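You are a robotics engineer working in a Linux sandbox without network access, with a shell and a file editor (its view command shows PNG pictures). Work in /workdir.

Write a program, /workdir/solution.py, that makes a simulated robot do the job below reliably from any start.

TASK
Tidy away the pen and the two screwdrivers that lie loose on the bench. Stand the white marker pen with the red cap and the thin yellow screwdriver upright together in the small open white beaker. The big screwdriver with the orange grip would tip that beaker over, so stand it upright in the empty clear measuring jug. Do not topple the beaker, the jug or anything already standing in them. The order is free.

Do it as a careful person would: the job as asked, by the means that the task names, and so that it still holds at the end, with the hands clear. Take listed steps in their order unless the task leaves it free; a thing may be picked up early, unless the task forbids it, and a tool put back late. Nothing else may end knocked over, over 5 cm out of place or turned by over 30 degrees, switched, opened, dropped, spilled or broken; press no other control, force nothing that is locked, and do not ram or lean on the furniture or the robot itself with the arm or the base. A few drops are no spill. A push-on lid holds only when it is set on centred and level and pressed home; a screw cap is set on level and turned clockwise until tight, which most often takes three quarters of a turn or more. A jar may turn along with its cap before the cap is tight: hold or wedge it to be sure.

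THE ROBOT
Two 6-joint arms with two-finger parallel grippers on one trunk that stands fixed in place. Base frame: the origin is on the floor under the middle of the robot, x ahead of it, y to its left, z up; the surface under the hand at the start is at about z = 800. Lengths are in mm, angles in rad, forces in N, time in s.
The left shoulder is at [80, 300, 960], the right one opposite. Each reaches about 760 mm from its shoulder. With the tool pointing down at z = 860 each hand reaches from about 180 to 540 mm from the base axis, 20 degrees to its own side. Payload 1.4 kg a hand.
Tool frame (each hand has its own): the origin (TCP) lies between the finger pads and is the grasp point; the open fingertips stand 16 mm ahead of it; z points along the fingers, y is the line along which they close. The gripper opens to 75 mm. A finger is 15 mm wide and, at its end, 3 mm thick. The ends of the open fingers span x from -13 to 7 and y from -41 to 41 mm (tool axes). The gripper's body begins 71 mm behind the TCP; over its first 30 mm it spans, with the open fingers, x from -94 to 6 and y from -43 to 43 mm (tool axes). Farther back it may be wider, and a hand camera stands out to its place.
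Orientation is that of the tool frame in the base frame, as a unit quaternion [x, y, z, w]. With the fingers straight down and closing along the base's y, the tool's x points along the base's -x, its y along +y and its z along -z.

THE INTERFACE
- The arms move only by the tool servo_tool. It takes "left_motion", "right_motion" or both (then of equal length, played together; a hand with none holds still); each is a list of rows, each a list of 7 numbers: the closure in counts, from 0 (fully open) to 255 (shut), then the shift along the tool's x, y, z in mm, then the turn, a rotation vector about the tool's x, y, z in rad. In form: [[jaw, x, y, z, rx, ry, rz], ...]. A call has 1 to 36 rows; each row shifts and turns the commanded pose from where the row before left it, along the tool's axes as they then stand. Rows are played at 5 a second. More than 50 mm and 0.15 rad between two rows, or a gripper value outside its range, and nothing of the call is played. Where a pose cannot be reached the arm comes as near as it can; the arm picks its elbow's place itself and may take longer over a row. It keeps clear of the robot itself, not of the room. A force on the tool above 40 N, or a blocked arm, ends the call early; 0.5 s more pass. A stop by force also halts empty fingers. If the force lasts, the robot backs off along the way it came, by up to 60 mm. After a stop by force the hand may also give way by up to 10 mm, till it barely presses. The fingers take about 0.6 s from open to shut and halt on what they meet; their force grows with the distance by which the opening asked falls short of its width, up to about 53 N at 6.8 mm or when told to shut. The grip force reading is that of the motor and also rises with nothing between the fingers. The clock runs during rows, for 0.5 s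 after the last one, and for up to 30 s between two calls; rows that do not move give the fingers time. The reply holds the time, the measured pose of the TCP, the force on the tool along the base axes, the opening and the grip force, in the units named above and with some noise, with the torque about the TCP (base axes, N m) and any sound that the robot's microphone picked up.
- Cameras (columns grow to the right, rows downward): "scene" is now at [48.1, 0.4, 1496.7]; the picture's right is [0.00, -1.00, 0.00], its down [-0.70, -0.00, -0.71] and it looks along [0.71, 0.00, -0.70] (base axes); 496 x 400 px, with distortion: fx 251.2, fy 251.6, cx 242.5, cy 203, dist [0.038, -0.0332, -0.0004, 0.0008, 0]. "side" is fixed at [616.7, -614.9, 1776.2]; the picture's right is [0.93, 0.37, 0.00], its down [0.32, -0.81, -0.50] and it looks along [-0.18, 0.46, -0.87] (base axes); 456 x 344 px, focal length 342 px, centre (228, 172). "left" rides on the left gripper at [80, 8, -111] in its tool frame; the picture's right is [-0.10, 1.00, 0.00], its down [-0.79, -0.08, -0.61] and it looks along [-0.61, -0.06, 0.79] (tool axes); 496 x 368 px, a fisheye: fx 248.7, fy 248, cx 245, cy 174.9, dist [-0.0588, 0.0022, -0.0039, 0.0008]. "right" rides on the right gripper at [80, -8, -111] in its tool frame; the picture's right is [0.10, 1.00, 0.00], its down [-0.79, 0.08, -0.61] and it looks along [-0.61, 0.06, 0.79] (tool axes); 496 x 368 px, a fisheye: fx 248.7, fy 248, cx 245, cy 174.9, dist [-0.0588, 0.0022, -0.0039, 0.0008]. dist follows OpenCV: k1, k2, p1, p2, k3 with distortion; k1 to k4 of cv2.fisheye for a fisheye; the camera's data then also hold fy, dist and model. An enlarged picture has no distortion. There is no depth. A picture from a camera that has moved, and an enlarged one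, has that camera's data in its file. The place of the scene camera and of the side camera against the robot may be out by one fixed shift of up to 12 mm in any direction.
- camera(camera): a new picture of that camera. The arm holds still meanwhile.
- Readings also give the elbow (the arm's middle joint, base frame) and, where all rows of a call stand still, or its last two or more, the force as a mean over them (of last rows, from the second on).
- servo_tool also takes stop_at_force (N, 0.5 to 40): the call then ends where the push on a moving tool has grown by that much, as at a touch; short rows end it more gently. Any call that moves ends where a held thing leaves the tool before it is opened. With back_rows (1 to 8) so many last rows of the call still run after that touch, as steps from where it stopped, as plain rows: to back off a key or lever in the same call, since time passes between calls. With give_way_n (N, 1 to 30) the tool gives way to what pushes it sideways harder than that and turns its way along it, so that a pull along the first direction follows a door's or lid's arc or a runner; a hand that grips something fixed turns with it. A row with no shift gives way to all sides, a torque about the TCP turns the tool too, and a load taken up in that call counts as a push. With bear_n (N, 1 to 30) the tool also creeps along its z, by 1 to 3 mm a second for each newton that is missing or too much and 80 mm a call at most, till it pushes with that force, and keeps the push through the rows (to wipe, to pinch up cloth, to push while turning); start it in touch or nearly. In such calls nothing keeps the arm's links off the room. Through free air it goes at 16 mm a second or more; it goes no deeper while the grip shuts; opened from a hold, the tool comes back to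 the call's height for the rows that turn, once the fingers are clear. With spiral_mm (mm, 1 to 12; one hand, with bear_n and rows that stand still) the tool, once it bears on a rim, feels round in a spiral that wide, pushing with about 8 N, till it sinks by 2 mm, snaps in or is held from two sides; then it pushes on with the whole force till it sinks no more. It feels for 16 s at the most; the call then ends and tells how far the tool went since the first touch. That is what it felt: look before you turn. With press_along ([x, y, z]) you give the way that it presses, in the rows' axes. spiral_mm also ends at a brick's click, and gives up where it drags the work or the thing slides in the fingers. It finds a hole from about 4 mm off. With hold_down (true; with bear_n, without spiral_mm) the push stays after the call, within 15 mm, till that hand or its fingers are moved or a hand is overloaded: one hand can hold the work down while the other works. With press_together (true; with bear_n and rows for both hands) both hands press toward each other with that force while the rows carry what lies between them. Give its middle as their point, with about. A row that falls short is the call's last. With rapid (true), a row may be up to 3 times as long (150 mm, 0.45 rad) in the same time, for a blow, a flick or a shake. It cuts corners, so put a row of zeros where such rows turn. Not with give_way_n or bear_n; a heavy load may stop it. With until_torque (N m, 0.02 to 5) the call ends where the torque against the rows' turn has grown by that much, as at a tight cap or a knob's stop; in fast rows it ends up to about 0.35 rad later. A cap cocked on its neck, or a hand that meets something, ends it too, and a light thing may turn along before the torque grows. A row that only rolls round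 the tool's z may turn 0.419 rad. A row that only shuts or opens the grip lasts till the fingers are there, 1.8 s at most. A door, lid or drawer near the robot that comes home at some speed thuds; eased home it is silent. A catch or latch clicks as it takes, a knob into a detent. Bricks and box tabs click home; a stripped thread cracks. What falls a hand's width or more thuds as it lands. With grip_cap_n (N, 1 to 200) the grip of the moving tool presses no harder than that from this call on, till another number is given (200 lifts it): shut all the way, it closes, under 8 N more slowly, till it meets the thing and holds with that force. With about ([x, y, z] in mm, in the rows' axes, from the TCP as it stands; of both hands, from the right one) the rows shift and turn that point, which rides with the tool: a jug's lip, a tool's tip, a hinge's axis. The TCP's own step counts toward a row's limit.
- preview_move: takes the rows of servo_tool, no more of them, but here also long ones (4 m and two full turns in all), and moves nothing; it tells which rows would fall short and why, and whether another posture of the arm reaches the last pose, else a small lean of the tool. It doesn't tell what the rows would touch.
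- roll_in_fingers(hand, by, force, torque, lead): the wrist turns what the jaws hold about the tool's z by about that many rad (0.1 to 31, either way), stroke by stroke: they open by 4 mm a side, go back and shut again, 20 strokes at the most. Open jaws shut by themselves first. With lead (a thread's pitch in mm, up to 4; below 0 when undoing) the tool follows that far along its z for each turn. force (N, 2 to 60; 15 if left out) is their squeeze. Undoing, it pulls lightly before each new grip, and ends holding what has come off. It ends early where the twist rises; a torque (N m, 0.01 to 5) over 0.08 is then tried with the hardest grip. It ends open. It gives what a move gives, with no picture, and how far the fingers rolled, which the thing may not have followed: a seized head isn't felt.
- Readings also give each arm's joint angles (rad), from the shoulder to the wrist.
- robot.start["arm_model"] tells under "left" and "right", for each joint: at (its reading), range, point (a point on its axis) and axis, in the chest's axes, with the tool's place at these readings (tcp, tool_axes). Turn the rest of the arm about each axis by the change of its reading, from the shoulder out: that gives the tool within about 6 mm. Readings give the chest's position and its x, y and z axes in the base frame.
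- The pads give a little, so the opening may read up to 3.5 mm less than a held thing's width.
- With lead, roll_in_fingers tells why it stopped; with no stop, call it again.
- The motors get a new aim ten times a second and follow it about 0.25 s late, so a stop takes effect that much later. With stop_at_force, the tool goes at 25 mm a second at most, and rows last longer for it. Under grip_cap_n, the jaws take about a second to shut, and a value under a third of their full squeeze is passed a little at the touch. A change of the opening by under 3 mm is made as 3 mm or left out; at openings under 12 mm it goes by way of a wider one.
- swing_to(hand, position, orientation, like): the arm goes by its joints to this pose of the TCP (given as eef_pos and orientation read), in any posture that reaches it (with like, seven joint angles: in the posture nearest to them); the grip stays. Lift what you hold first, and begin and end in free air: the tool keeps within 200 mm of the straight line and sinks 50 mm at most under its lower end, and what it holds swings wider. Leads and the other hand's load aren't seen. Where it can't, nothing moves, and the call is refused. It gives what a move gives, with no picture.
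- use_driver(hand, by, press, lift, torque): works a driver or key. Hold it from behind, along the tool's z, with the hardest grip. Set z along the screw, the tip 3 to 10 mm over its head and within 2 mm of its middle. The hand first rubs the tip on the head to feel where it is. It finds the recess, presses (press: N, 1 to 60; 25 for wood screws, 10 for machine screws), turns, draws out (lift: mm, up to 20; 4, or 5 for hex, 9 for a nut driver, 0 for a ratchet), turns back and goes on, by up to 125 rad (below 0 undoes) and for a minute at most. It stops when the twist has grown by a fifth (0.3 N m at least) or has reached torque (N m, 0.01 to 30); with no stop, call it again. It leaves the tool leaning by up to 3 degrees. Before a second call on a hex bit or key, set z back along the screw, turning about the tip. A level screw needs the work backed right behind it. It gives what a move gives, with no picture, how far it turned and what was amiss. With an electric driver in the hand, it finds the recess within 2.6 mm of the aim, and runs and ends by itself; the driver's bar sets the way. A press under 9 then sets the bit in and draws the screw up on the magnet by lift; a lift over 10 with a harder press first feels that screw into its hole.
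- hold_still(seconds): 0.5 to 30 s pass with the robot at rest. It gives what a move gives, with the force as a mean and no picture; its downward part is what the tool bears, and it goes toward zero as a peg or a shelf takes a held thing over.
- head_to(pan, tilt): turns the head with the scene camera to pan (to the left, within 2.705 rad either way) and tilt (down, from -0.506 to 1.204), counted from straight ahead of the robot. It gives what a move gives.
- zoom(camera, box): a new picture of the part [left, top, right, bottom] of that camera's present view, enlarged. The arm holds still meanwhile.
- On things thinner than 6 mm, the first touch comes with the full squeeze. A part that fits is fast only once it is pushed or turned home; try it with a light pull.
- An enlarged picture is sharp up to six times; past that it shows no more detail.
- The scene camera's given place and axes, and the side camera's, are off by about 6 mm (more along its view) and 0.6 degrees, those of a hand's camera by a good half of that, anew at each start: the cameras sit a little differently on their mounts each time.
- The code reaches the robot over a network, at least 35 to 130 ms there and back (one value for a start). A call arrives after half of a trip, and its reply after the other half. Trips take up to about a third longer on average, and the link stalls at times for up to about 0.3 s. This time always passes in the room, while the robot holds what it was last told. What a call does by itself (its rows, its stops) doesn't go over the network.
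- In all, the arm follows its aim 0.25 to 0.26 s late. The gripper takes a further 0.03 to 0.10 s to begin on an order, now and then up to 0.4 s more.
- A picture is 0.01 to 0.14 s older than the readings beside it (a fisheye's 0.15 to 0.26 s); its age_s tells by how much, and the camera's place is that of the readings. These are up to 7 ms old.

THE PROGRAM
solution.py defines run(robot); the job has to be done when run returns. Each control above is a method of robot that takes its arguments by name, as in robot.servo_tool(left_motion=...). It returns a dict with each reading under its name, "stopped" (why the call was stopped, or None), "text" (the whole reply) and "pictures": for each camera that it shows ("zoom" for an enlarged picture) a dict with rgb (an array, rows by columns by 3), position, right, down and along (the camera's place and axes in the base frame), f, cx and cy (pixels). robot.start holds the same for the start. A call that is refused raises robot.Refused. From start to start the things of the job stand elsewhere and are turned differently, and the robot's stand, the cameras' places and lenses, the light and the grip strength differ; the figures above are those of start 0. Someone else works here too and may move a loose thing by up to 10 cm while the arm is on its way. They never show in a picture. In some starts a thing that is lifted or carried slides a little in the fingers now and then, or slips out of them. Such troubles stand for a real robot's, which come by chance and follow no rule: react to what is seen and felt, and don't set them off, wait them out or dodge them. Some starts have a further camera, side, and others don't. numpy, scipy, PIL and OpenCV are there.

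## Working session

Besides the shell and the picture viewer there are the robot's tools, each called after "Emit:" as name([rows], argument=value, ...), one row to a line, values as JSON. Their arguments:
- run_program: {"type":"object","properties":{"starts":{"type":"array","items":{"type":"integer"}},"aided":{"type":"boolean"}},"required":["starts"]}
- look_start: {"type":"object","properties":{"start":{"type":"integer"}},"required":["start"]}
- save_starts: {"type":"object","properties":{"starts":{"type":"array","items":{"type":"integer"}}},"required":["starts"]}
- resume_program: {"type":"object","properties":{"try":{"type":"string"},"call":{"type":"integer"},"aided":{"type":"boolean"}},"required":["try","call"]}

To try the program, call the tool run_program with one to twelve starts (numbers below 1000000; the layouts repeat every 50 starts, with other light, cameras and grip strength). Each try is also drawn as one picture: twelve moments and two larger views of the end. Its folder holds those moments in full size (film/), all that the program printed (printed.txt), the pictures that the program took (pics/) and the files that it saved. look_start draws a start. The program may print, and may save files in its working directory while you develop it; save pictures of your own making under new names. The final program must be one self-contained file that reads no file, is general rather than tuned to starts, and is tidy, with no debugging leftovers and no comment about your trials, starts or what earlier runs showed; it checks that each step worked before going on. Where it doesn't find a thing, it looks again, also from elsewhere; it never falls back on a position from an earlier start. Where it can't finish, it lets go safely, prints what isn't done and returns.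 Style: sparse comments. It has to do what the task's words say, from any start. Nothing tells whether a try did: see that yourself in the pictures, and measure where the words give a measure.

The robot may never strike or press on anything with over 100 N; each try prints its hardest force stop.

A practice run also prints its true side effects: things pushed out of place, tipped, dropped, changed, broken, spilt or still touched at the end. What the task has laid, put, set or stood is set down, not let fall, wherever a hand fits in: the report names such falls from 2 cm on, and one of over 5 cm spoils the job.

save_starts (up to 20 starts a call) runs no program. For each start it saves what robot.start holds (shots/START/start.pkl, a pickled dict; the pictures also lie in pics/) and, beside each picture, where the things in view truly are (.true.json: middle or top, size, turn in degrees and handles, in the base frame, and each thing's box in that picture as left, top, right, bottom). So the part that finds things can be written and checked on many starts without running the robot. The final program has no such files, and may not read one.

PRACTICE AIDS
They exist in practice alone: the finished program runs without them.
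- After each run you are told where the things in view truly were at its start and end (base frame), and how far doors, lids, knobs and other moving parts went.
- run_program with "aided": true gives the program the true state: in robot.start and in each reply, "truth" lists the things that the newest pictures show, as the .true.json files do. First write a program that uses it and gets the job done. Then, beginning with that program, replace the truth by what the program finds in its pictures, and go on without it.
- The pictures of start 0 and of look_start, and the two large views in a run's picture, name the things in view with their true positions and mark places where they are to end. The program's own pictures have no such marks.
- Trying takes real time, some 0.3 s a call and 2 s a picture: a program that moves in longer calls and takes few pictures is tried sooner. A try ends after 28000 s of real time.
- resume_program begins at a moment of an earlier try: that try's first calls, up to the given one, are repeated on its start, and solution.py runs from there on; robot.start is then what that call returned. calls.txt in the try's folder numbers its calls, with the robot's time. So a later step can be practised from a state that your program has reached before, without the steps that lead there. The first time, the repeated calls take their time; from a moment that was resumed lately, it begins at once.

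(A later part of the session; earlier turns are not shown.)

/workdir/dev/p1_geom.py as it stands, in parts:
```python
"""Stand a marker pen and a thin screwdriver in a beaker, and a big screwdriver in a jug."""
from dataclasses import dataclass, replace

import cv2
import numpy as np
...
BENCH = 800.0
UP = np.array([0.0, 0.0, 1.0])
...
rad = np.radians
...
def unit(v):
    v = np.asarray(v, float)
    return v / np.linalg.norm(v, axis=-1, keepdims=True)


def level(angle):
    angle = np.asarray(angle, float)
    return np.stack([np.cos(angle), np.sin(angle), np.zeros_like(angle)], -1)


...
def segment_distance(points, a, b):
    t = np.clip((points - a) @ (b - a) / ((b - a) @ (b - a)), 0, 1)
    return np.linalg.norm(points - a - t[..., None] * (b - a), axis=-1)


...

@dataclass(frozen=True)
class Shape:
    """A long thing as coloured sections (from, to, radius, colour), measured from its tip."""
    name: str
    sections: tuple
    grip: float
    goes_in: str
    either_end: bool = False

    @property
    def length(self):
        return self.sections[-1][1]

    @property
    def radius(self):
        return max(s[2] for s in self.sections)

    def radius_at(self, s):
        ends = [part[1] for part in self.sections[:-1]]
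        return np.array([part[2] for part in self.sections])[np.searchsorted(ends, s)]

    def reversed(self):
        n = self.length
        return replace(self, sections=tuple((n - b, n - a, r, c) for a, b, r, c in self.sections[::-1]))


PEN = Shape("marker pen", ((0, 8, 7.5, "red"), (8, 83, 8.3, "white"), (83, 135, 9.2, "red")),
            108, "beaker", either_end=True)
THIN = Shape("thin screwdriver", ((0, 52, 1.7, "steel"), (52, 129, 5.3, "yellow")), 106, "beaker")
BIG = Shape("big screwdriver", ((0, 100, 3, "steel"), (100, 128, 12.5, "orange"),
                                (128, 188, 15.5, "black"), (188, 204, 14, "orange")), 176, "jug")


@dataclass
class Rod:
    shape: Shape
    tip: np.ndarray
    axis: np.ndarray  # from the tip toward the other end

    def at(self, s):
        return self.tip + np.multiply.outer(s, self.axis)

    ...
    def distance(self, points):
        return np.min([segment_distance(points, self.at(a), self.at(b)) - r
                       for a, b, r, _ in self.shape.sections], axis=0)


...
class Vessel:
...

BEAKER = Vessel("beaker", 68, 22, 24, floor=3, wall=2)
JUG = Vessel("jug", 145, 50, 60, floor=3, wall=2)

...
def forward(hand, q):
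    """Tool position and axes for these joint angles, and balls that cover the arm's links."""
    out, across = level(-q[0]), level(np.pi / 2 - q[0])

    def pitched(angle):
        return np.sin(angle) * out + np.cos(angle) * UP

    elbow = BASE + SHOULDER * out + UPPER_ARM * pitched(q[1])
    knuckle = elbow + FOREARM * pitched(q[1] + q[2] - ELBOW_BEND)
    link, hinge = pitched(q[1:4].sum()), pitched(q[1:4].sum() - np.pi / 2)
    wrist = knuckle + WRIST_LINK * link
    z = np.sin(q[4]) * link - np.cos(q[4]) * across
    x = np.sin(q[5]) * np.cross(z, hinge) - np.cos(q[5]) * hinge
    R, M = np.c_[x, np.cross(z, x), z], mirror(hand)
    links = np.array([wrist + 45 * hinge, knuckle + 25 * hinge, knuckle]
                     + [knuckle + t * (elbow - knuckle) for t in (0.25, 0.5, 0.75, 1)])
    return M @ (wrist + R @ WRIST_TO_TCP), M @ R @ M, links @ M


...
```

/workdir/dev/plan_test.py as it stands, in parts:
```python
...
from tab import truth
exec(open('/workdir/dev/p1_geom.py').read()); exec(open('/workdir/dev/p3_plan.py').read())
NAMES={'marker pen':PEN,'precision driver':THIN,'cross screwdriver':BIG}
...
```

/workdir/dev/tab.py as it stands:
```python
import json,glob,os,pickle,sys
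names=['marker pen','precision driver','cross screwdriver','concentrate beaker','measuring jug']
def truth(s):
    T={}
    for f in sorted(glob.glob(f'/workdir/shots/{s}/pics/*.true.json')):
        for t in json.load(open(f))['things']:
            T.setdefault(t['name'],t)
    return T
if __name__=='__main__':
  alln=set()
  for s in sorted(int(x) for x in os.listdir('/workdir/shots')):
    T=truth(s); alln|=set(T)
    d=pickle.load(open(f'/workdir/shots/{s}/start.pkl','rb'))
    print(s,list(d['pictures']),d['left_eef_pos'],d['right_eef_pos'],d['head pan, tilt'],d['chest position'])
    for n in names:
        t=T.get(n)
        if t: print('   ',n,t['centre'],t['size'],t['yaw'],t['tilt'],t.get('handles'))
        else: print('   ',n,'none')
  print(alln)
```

View /workdir/dev/m1.png

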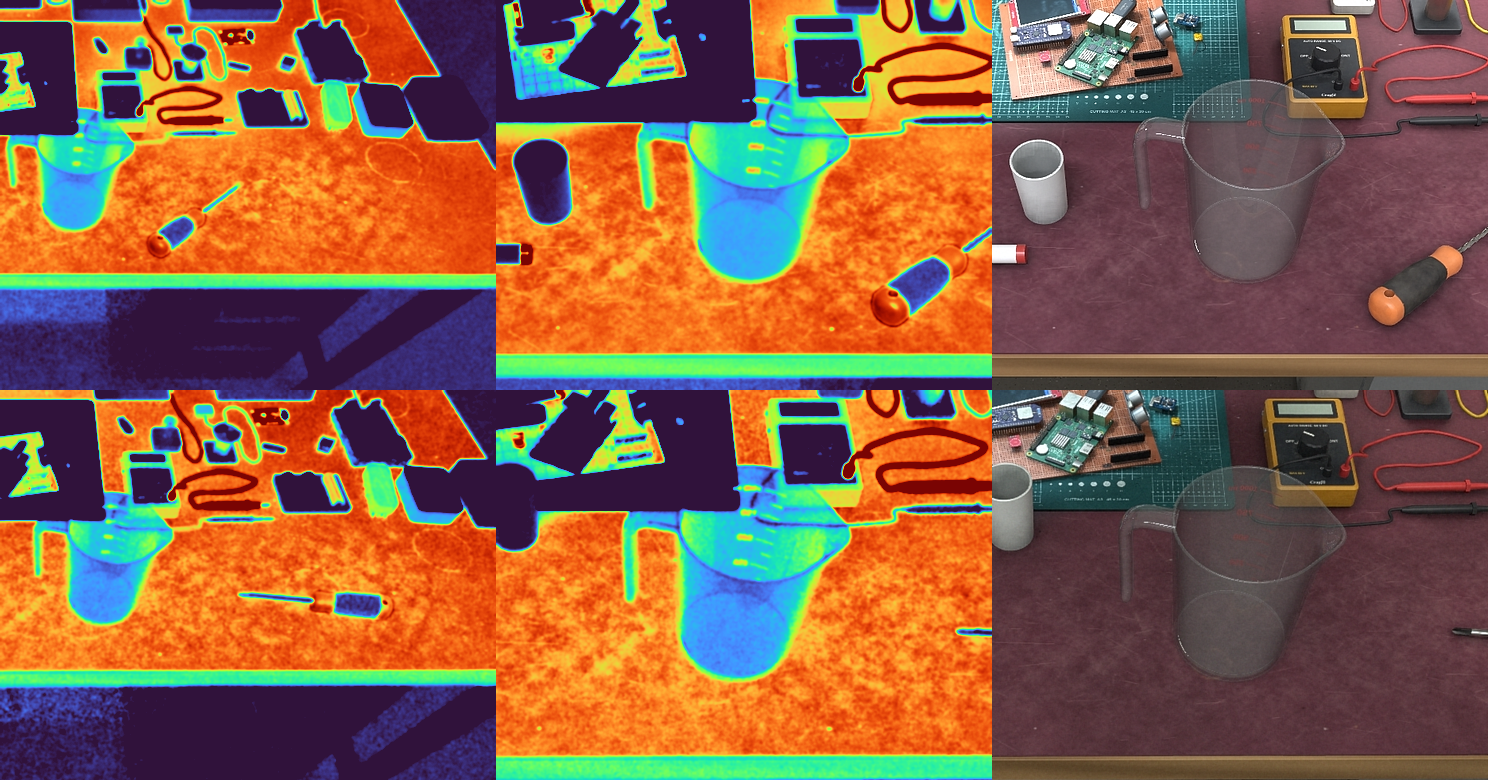

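```bash
cd /workdir; python3 - <<'E'
p='/workdir/dev/p1_geom.py'; s=open(p).read()
a=s.index('@dataclass(frozen=True)\nclass Shape'); b=s.index('@dataclass\nclass Rod')
s=s[:a]+'''@dataclass(frozen=True)
class Shape:
    """A long round thing: sections of one colour, each with its outline as (distance from the tip, radius)."""
    name: str
    sections: tuple
    grip: float  # where it is held, from the end that goes down
    goes_in: str
    either_end: bool = False
    turned: bool = False

    @cached_property
    def outline(self):
        return np.array([point for _, points in self.sections for point in points], float)

    @property
    def length(self):
        return self.outline[-1, 0]

    @property
    def radius(self):
        return self.outline[:, 1].max()

    def radius_at(self, s):
        return np.interp(s, *self.outline.T)

    def reversed(self):
        return replace(self, turned=not self.turned, sections=tuple(
            (colour, tuple((self.length - s, r) for s, r in points[::-1])) for colour, points in self.sections[::-1]))


PEN = Shape("marker pen", (("red", ((0, 7.3), (1, 8.3), (9, 8.3))),
                           ("white", ((9, 8.5), (86.5, 8.5))),
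                           ("red", ((89, 9), (130, 9), (135, 6)))), 108, "beaker", either_end=True)
THIN = Shape("thin screwdriver", (("steel", ((0, 0.8), (7, 1.6), (50, 1.6))),
                                  ("yellow", ((50, 2.5), (58, 5.4), (127, 5.4), (129, 4)))), 105, "beaker")
BIG = Shape("big screwdriver", (("steel", ((0, 1.5), (6, 3), (97, 3))),
                                ("orange", ((97, 6), (103, 12), (111, 13.5), (121, 12.5))),
                                ("black", ((121, 12.5), (140, 15.5), (165, 16.5), (178, 16.5))),
                                ("orange", ((178, 16.5), (188, 16), (198, 11), (204, 3)))), 174, "jug")
SHAPES = (PEN, THIN, BIG)


'''+s[b:]
s=s.replace("""        return np.min([segment_distance(points, self.at(a), self.at(b)) - r
                       for a, b, r, _ in self.shape.sections], axis=0)""","""        s = np.clip((points - self.tip) @ self.axis, 0, self.shape.length)
        radius = np.maximum(self.shape.radius_at(s - 6), self.shape.radius_at(s + 6))
        return np.linalg.norm(points - self.at(s), axis=-1) - radius""")
s=s.replace("from dataclasses import dataclass, replace\n","from dataclasses import dataclass, replace\nfrom functools import cached_property\n")
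s=s.replace("""    name: str
    height: float""","""    name: str
    colour: str
    height: float""")
s=s.replace('Vessel("beaker", 68','Vessel("beaker", "white", 68').replace('Vessel("jug", 145','Vessel("jug", "haze", 145')
open(p,'w').write(s)
E
cat > dev/p2_see.py <<'E'


# ---------------------------------------------------------------- pictures

MAT_CHROMA = np.array([0.47, 0.15], np.float32)
COLOUR_WEIGHT = {"red": 1.0, "yellow": 1.0, "orange": 1.0, "white": 0.7, "black": 0.5, "steel": 0.45}


def ramp(x, zero, one):
    return np.clip((x - zero) / (one - zero), 0, 1)


class Picture:
    """A picture as soft maps of the colours that matter, to be read at points in space."""

    def __init__(self, data, shift=0.0):
        self.data = data
        self.eye = np.array(data["position"], float) + shift
        self.axes = np.array([data["right"], data["down"], data["along"]], float)
        self.height, self.width = data["rgb"].shape[:2]

    @cached_property
    def maps(self):
        light = np.log(cv2.GaussianBlur(self.data["rgb"].astype(np.float32), (0, 0), 0.8) + 6)
        chroma = light[..., [0, 2]] - light[..., [1]]
        value = light.mean(2)
        mat = (np.abs(chroma - MAT_CHROMA).max(2) < 0.17) & (value > 3)
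        if mat.mean() > 0.04:
            chroma -= np.median(chroma[mat], axis=0) - MAT_CHROMA
            value -= np.median(value[mat])
        else:
            value -= np.log(55)
        red, blue = chroma[..., 0], chroma[..., 1]
        vivid = np.hypot(red, blue)
        grey = ramp(vivid, 0.36, 0.16)
        maps = {
            "mat": ramp(np.hypot(red - MAT_CHROMA[0], blue - MAT_CHROMA[1]), 0.24, 0.12),
            "red": ramp(red, 0.62, 0.98) * ramp(blue, -0.75, -0.45),
            "yellow": ramp(blue, -0.35, -0.95) * ramp(red, 0.46, 0.32) * ramp(red, -0.2, 0),
            "orange": ramp(blue, -0.05, -0.42) * ramp(red, 0.33, 0.45) * ramp(red, 1.1, 0.9),
            "white": grey * ramp(value, 0.05, 0.5),
            "black": grey * ramp(value, 0.45, 0.1),
            "steel": ramp(vivid, 0.45, 0.2),
            "haze": ramp(red, 0.44, 0.3) * ramp(red, 0.02, 0.1) * ramp(np.abs(blue - 0.3 * red), 0.16, 0.08),
            "teal": ramp(red, -0.2, -0.4) * ramp(np.abs(blue), 0.25, 0.15),
            "dull": -vivid,
        }
        return {name: m.astype(np.float32) for name, m in maps.items()}

    def project(self, points):
        x, y, z = np.moveaxis((points - self.eye) @ self.axes.T, -1, 0)
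        data, k = self.data, self.data.get("dist")
        if data.get("model") == "fisheye":
            r = np.hypot(x, y) + 1e-9
            t = np.minimum(np.arctan2(r, z), 1.4)
            scale = t * (1 + t * t * (k[0] + t * t * (k[1] + t * t * (k[2] + t * t * k[3])))) / r
        else:
            scale = 1 / np.maximum(z, 1e-3)
            if k is not None:
                r2 = np.minimum((x * x + y * y) * scale ** 2, 1.7)
                scale = scale * (1 + k[0] * r2 + k[1] * r2 * r2)
        return data["cx"] + data["f"] * x * scale, data["cy"] + data.get("fy", data["f"]) * y * scale

    def read(self, colour, points):
        """The colour's map at points (rows by columns by 3), and which of them are in view."""
        u, v = self.project(points)
        seen = (u >= 0) & (u <= self.width - 1) & (v >= 0) & (v <= self.height - 1)
        u, v = (np.where(seen, c, 0).astype(np.float32) for c in (u, v))
        return cv2.remap(self.maps[colour], u, v, cv2.INTER_LINEAR) * seen, seen

    def contrast(self, colour, inside, outside):
        (a, seen_a), (b, seen_b) = self.read(colour, inside), self.read(colour, outside)
        return (a - b) * (seen_a & seen_b), seen_a & seen_b

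    def box(self, points, pad, most=5.5):
        """A box to enlarge, at most so many times, that holds these points."""
        uv = np.array(self.project(np.asarray(points))).T
        low, high, size = uv.min(0) - pad, uv.max(0) + pad, np.array([self.width, self.height])
        span = size * np.clip(((high - low) / size).max(), 1 / most, 0.9)
        corner = np.clip((low + high - span) / 2, 0, size - span)
        return [int(c) for c in (*corner, *(corner + span))]


def climb(score, spread, rounds=8, first=1500):
    """Cross-entropy search round zero; score(offsets, slack) judges edges 'slack' mm to either side."""
    rng = np.random.default_rng(0)
    trials = rng.normal(size=(first, len(spread)))
    trials[0] = 0
    for slack in np.geomspace(3.5, 1.0, rounds):
        merit = score(trials * spread, slack) - 0.004 * (trials ** 2).sum(1)
        elite = trials[np.argsort(-merit)[:24]]
        cover = 1.5 * np.cov(elite.T) + 1e-5 * np.eye(len(spread))
        trials = np.vstack([elite, elite[rng.integers(12, size=300)]
                            + 0.6 * rng.multivariate_normal(np.zeros(len(spread)), cover, 300)])
    return elite[:6].mean(0) * spread


def rod_evidence(picture, shape, tips, axes, slack, spans=None):
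    """How well rods at these poses match a picture (up to 1), and the share of the evidence that is in view."""
    normal = unit(np.cross(axes, tips - picture.eye))
    distance = np.linalg.norm(np.cross(axes, tips - picture.eye), axis=1)[:, None]
    foot = ((picture.eye - tips) * axes).sum(1)[:, None]

    def slope(s):
        return (s - foot) / distance

    def points(s, aside):
        return tips[:, None] + (s + 0 * foot)[..., None] * axes[:, None] + aside[None, :, None] * normal[:, None]

    def used(s):
        return np.any([(a <= s) & (s <= b) for a, b in spans or [(0, shape.length)]], axis=0)

    total, in_view, whole = 0.0, 0.0, 0.0
    for k, (colour, outline) in enumerate(shape.sections):
        along, radii = np.array(outline, float).T
        s = np.repeat(np.linspace(along[0] + 3, along[-1] - 3, int((along[-1] - along[0]) / 8) + 2), 2)
        side = np.resize([-1.0, 1.0], len(s))
        r = np.interp(s, along, radii)
        within = np.maximum(r - slack, 0)
        pairs = [(points(s + np.sqrt(r * r - within ** 2) * slope(s), side * within), points(s, side * (r + slack)),
                  used(s) * np.sqrt(along[-1] - along[0]) / len(s))]
        for end, way in ((0, -1), (-1, 1)):
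            painted = 0 <= k + way < len(shape.sections) and shape.sections[k + way][1][-1 - end][1] > 0.8 * radii[end]
            if painted:
                edge = along[end] + radii[end] * slope(along[end])
            else:
                edge = way * np.max(way * along + radii * np.abs(slope(along)), axis=1, keepdims=True)
            steps = way * np.array([1, 2.5]) * slack * np.hypot(1, slope(along[end]))
            pairs.append((points(edge - steps, np.zeros(2)), points(edge + steps, np.zeros(2)),
                          used(along[end]) * np.full(2, 0.3 if colour == "steel" else 0.8)))
        inside, outside = (np.concatenate([p[i] for p in pairs], axis=1) for i in (0, 1))
        weights = np.concatenate([p[2] for p in pairs]) * COLOUR_WEIGHT[colour]
        contrast, seen = picture.contrast(colour, inside, outside)
        total, in_view, whole = total + contrast @ weights, in_view + seen @ weights, whole + weights.sum()
    return total / whole, in_view / whole


def fit_rod(picture, guess, pivot, shifts, turns, spans=None, penalty=None):
    """Fits a rod near a guess. Shifts and turns about its pivot are vectors, as long as the doubt along them."""
    shifts, turns = np.reshape(shifts, (-1, 3)), np.reshape(turns, (-1, 3))

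    def poses(offsets):
        axes = Rotation.from_rotvec(offsets[:, len(shifts):] @ turns).apply(guess.axis)
        return guess.at(pivot) + offsets[:, :len(shifts)] @ shifts - pivot * axes, axes

    def score(offsets, slack):
        tips, axes = poses(offsets)
        merit = rod_evidence(picture, guess.shape, tips, axes, slack, spans)[0]
        return merit - penalty(tips, axes) if penalty else merit

    tips, axes = poses(climb(score, np.ones(len(shifts) + len(turns)))[None])
    evidence, in_view = rod_evidence(picture, guess.shape, tips, axes, 2.2, spans)
    return Rod(guess.shape, tips[0], axes[0]), evidence[0] / max(in_view[0], 0.5)


def fit_lying(picture, guess, doubt=10.0, sink=0.0):
    return fit_rod(picture, guess, 0.6 * guess.shape.length, np.diag([doubt, doubt, sink]), rad(doubt / 2) * UP)


def bench_grid(step):
    x, y = np.meshgrid(np.arange(200, 900, step), np.arange(-800, 800, step), indexing="ij")
    return np.stack([x, y, np.full(x.shape, BENCH)], -1).astype(float)


def distinct_best(merit, places, count):
    """Indices of the highest merits that lie well apart."""
    chosen = []
    for i in np.argsort(-merit)[:2000]:
        if merit[i] > 0.15 and all(np.linalg.norm(places[i] - places[j]) > 50 for j in chosen):
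            chosen.append(i)
            if len(chosen) == count:
                break
    return chosen


def search_rod(picture, shape):
    """Likely places of a rod lying on the bench, with their quality."""
    colour, outline = max(shape.sections, key=lambda s: (s[1][-1][0] - s[1][0][0]) * COLOUR_WEIGHT[s[0]] ** 3)
    middle = (outline[0][0] + outline[-1][0]) / 2
    grid = bench_grid(4.0) + shape.radius * UP
    hue = picture.read(colour, grid)[0]
    mat = ndimage.uniform_filter(picture.read("mat", grid)[0], 17)
    depth = ndimage.distance_transform_edt(hue > 0.5)
    likely = (depth > 0) & (depth >= ndimage.maximum_filter(depth, 3)) & (depth * 4 < shape.radius + 8)
    places = grid[likely][np.argsort(-mat[likely])[:500]]
    if not len(places):
        return []
    axes = np.tile(level(rad(np.arange(0, 360, 7.5))), (len(places), 1))
    places = np.repeat(places, 48, axis=0)
    merit = rod_evidence(picture, shape, places - middle * axes, axes, 3.5)[0]
    return [fit_lying(picture, Rod(shape, places[i] - middle * axes[i], axes[i]), 7)
            for i in distinct_best(merit, places, 3)]


def vessel_evidence(picture, vessel, feet, slack):
    """How well the outline of a vessel standing at these places matches a picture (up to 1)."""
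    slack = slack * vessel.rim_radius / 24
    far = np.arctan2(*(feet - picture.eye)[:, 1::-1].T)[:, None]
    angle = np.r_[np.linspace(-1.4, 1.4, 12), np.pi + np.linspace(-1.4, 1.4, 14), np.repeat([-1, 1], 8) * np.pi / 2]
    height = np.r_[np.ones(12), np.zeros(14), np.tile(np.linspace(0.1, 0.9, 8), 2)] * vessel.height
    radius = vessel.radius_at(BENCH + height)[:, None]
    centres, outward = feet[:, None] + height[:, None] * UP, level(far + angle)
    inside, outside = centres + (radius - slack) * outward, centres + (radius + slack) * outward
    return picture.contrast(vessel.colour, inside, outside)[0].mean(1)


def fit_vessel(picture, guess, doubt=8.0):
    def feet(offsets):
        return guess.foot + np.c_[offsets, np.zeros(len(offsets))]

    foot = feet(climb(lambda o, slack: vessel_evidence(picture, guess, feet(o), slack), np.full(2, doubt))[None])
    return replace(guess, foot=foot[0]), vessel_evidence(picture, guess, foot, 2.5)[0]


def search_vessel(picture, kind):
    """Likely places of a vessel, with their quality."""
    grid = bench_grid(4.0)
    filled = np.all([picture.read(kind.colour, grid + t * kind.height * UP)[0] > 0.3 for t in (0, 0.15)], axis=0)
    places = grid[filled][:30000]
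    if not len(places):
        return []
    merit = vessel_evidence(picture, kind, places, 4.0)
    return [fit_vessel(picture, replace(kind, foot=places[i]), 4) for i in distinct_best(merit, places, 3)]


def find_handle(picture, jug):
    """The direction in which a clear bar dulls what lies behind it."""
    ways = level(rad(np.arange(0, 360, 3)))
    path = np.array([(93, h) for h in range(40, 125, 7)] + [(r, 130) for r in (68, 75, 82)], float)
    bar = jug.foot + path[:, :1] * ways[:, None] + path[:, 1:] * UP
    along = np.where(path[:, 1:] < 130, UP, ways[:, None])
    aside = 13 * unit(np.cross(along, bar - picture.eye))
    duller = np.minimum(*[picture.contrast("dull", bar, bar + side * aside)[0] for side in (-1, 1)])
    return ways[np.argmax(np.clip(duller, -0.03, 0.1).mean(1))]


class BenchMap:
    """Where the bench is, where it is bare, and where unknown things stand on it."""
    STEP = 4.0

    def __init__(self, pictures, things):
        self.grid = grid = bench_grid(self.STEP)
        mat, haze, teal = (np.max([p.read(c, grid)[0] for p in pictures], axis=0) > 0.5
                           for c in ("mat", "haze", "teal"))
        rays = (pictures[0].eye - grid) / (pictures[0].eye[2] - BENCH)
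        known = np.zeros_like(mat)
        for thing in things:
            for height in range(0, 150, 12):
                known |= thing.distance((grid + height * rays).reshape(-1, 3)).reshape(mat.shape) < 10
        wide = ndimage.binary_opening(mat, iterations=5)
        top = np.zeros(mat.shape, np.uint8)
        if wide.any():
            cv2.fillConvexPoly(top, cv2.convexHull(np.argwhere(wide)[:, ::-1].astype(np.int32)), 1)
        top = top > 0
        bare = ~ndimage.binary_opening(~(mat | haze | known)) & top
        flat = ndimage.binary_closing(teal | bare, iterations=2) | bare
        self.to_edge, self.to_anything, self.to_clutter = (
            self.STEP * ndimage.distance_transform_edt(m) for m in (top, bare, flat | ~top))

    def look_up(self, field, points):
        index = np.rint((points - self.grid[0, 0])[:, :2] / self.STEP).astype(int)
        return field[tuple(np.clip(index, 0, np.array(field.shape) - 1).T)]
E
cat > dev/base.py <<'E'
import sys,time,pickle,glob; sys.path.insert(0,'/workdir/dev')
from tab import truth
for f in ('p1_geom','p2_see','p3_plan'): exec(compile(open(f'/workdir/dev/{f}.py').read(),f,'exec'))
NAMES={'marker pen':PEN,'precision driver':THIN,'cross screwdriver':BIG}
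np.set_printoptions(precision=1,suppress=True,linewidth=170)
def true_rod(t):
    sh=NAMES[t['name']]; y,e=rad(t['yaw']),rad(t['tilt']); d=level(y)*np.cos(e)
    d=d+np.sin(e)*UP*(1 if sh is PEN else -1); ax=d if sh is PEN else -d
    return Rod(sh,np.array(t['centre'])-ax*sh.length/2,ax)
def true_vessel(t):
    c=t['centre']; f=np.array([c[0],c[1],800.]); d=level(rad(t['yaw']))
    return replace(BEAKER,foot=f) if 'beaker' in t['name'] else replace(JUG,foot=f-14*d,handle=d)
def draw(pic,things,scale=1.0,gamma=0.8):
    im=cv2.resize((255*(pic.data['rgb'][...,::-1]/255.)**gamma).astype(np.uint8),None,fx=scale,fy=scale,interpolation=cv2.INTER_CUBIC)
    def line(P,col=(0,255,0)):
        u,v=pic.project(np.array(P)); 
        cv2.polylines(im,[np.rint(((np.c_[u,v].clip(-3e3,3e3)+.5)*scale-.5)*8).astype(np.int32)],False,col,1,cv2.LINE_AA,3)
    for t in things:
        if isinstance(t,Rod):
            n=unit(np.cross(t.axis,t.tip-pic.eye)); m=np.cross(n,t.axis); o=t.shape.outline
            for sg in(-1,1): line(t.at(o[:,0])+sg*o[:,1:]*n)
            a=np.linspace(0,6.3,20)[:,None]
            for c,pts in t.shape.sections:
                for s,r in (pts[0],pts[-1]): line(t.at(s)+r*(np.cos(a)*n+np.sin(a)*m),(255,255,0))
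        else:
            c=level(np.linspace(0,6.3,40)); line(t.foot+t.foot_radius*c); line(t.rim+t.rim_radius*c)
            if t.handle is not None: line([t.foot+r*t.handle+h*UP for r,h in((60,130),(93,130),(93,35))])
    return im
def sheet(ims,cols,out='/workdir/dev/m1.png'):
    h=max(i.shape[0] for i in ims); w=max(i.shape[1] for i in ims); M=np.zeros(((len(ims)+cols-1)//cols*h,cols*w,3),np.uint8)
    for k,i in enumerate(ims): M[k//cols*h:k//cols*h+i.shape[0],k%cols*w:k%cols*w+i.shape[1]]=i
    cv2.imwrite(out,M)
E
cat > dev/t1.py <<'E'
exec(open('/workdir/dev/base.py').read())
ims=[]
for run in ('006_start13','006_start0'):
    L=pickle.load(open(f'/workdir/runs/{run}/log.pkl','rb')); T=truth(int(run.split('start')[1]))
    for e in L[1:3]:
        p=Picture(e['pic']); t0=time.time()
        for n,sh in NAMES.items():
            print(n,[(r.at(sh.length/2)-T[n]['centre'],round(q,2)) for r,q in search_rod(p,sh)])
        for n,v in(('concentrate beaker',BEAKER),('measuring jug',JUG)):
            print(n,[(r.foot-true_vessel(T[n]).foot,round(q,2)) for r,q in search_vessel(p,v)])
        print(time.time()-t0)
    seen=set()
    for e in L:
        p=Picture(e['pic']); TT={t['name']:t for t in e['truth']}
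        if e['tag']=='vessel':
            g=true_vessel(T['concentrate beaker' if e['name']=='beaker' else 'measuring jug']); v,q=fit_vessel(p,g)
            if v.name=='jug': v.handle=find_handle(p,v); print('handle',v.handle@g.handle)
            print(v.name,v.foot-g.foot,q); ims.append(draw(p,[v]))
        if e['tag']=='rod' and e['name'] not in seen:
            seen.add(e['name']); g=true_rod(TT[e['name']]); r,q=fit_lying(p,g); print(e['name'],r.at(60)-g.at(60),np.degrees(np.cross(g.axis,r.axis)[2]).round(1),q); ims.append(draw(p,[r]))
sheet(ims[:5]+ims[6:7],3)
E
python3 dev/t1.py | sed 's/np.float[0-9]*//g; s/array//g'
```

```text
marker pen [(([15.4, -6.4,  0. ]), (0.73)), (([ 16.4, -44.2,   0. ]), (0.44))]
precision driver [(([16.8, -7.4,  0.4]), (0.91))]
cross screwdriver [(([354. , 261.4,   1.5]), (0.14))]
concentrate beaker [(([19. , -5.1,  0. ]), (0.67)), (([278.9, 444. ,   0. ]), (0.38)), (([184.9,  23.3,   0. ]), (0.27))]
measuring jug [(([12.4, -8. ,  0. ]), (0.37)), (([252.3, 540.9,   0. ]), (0.24)), (([303.8, 591.8,   0. ]), (0.18))]
0.6688721179962158
marker pen [(([ 225.2, -460.4,    0. ]), (0.27))]
precision driver [(([ 266.6, -607.5,    0.4]), (0.23)), (([ 349.2, -980.1,    0.4]), (0.19)), (([ 400.5, -517.7,    0.4]), (0.24))]
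cross screwdriver [(([10.6, -0.8,  1.5]), (0.72)), (([-50.7,  72.8,   1.5]), (0.44)), (([182.5, -12.1,   1.5]), (0.2))]
concentrate beaker [(([ 316.9, -330.9,    0. ]), (0.22)), (([-240.3, -533.2,    0. ]), (0.25)), (([-317.9, -549.5,    0. ]), (0.22))]
measuring jug [(([14.9, -8.2,  0. ]), (0.69)), (([138. , -63.7,   0. ]), (0.23)), (([ 63.4, -28.9,   0. ]), (0.12))]
0.9620089530944824
beaker [18.7 -5.4  0. ] 0.9114188
handle 0.9998476951563913
jug [14.  -5.9  0. ] 0.72465676
marker pen [13.7 -7.   0. ] -0.5 0.8376848205535242
precision driver [16.3 -7.5  0. ] 0.1 0.9999454992957192
cross screwdriver [ 9.9 -2.   0. ] -1.4 0.8869323105694495
marker pen [(([12.5, 10.1,  0. ]), (0.67)), (([21.8, 46.3,  0. ]), (0.47))]
precision driver [(([10.9,  7.7,  0.4]), (0.84))]
cross screwdriver []
concentrate beaker [(([15.,  8.,  0.]), (0.64)), (([196. , 453.2,   0. ]), (0.38)), (([108.5,  27.4,   0. ]), (0.3))]
measuring jug [(([254.4, 197.9,   0. ]), (0.16)), (([55.1, 52.3,  0. ]), (0.2)), (([-7.5, 50.4,  0. ]), (0.16))]
0.5584049224853516
marker pen [(([ 133.2, -554. ,    0. ]), (0.33))]
precision driver [(([ 287.7, -290.7,    0.4]), (0.31)), (([ 161.1, -747.8,    0.4]), (0.16)), (([ 170.2, -298.4,    0.4]), (0.19))]
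cross screwdriver [(([ 6.3, -2.8,  1.5]), (0.56)), (([ -9.4, -96.6,   1.5]), (0.35)), (([165.9,  94.1,   1.5]), (0.16))]
concentrate beaker [(([ 229.7, -328.6,    0. ]), (0.25)), (([ 254.2, -445.1,    0. ]), (0.33)), (([-329.2, -510.9,    0. ]), (0.23))]
measuring jug [(([9.7, 1.3, 0. ]), (0.68)), (([-29.7,   5.9,   0. ]), (0.29)), (([118.5, -51.8,   0. ]), (0.21))]
0.8526937961578369
beaker [13.9  7.7  0. ] 0.7878882
handle 0.9999999999999999
jug [6.8 1.5 0. ] 0.73700655
marker pen [11.5 10.   0. ] -0.1 0.851613237515174
precision driver [11.9  7.7  0. ] 0.3 0.9659988932048701
cross screwdriver [ 5.6 -3.5  0. ] 1.7 0.6269417500072946
```

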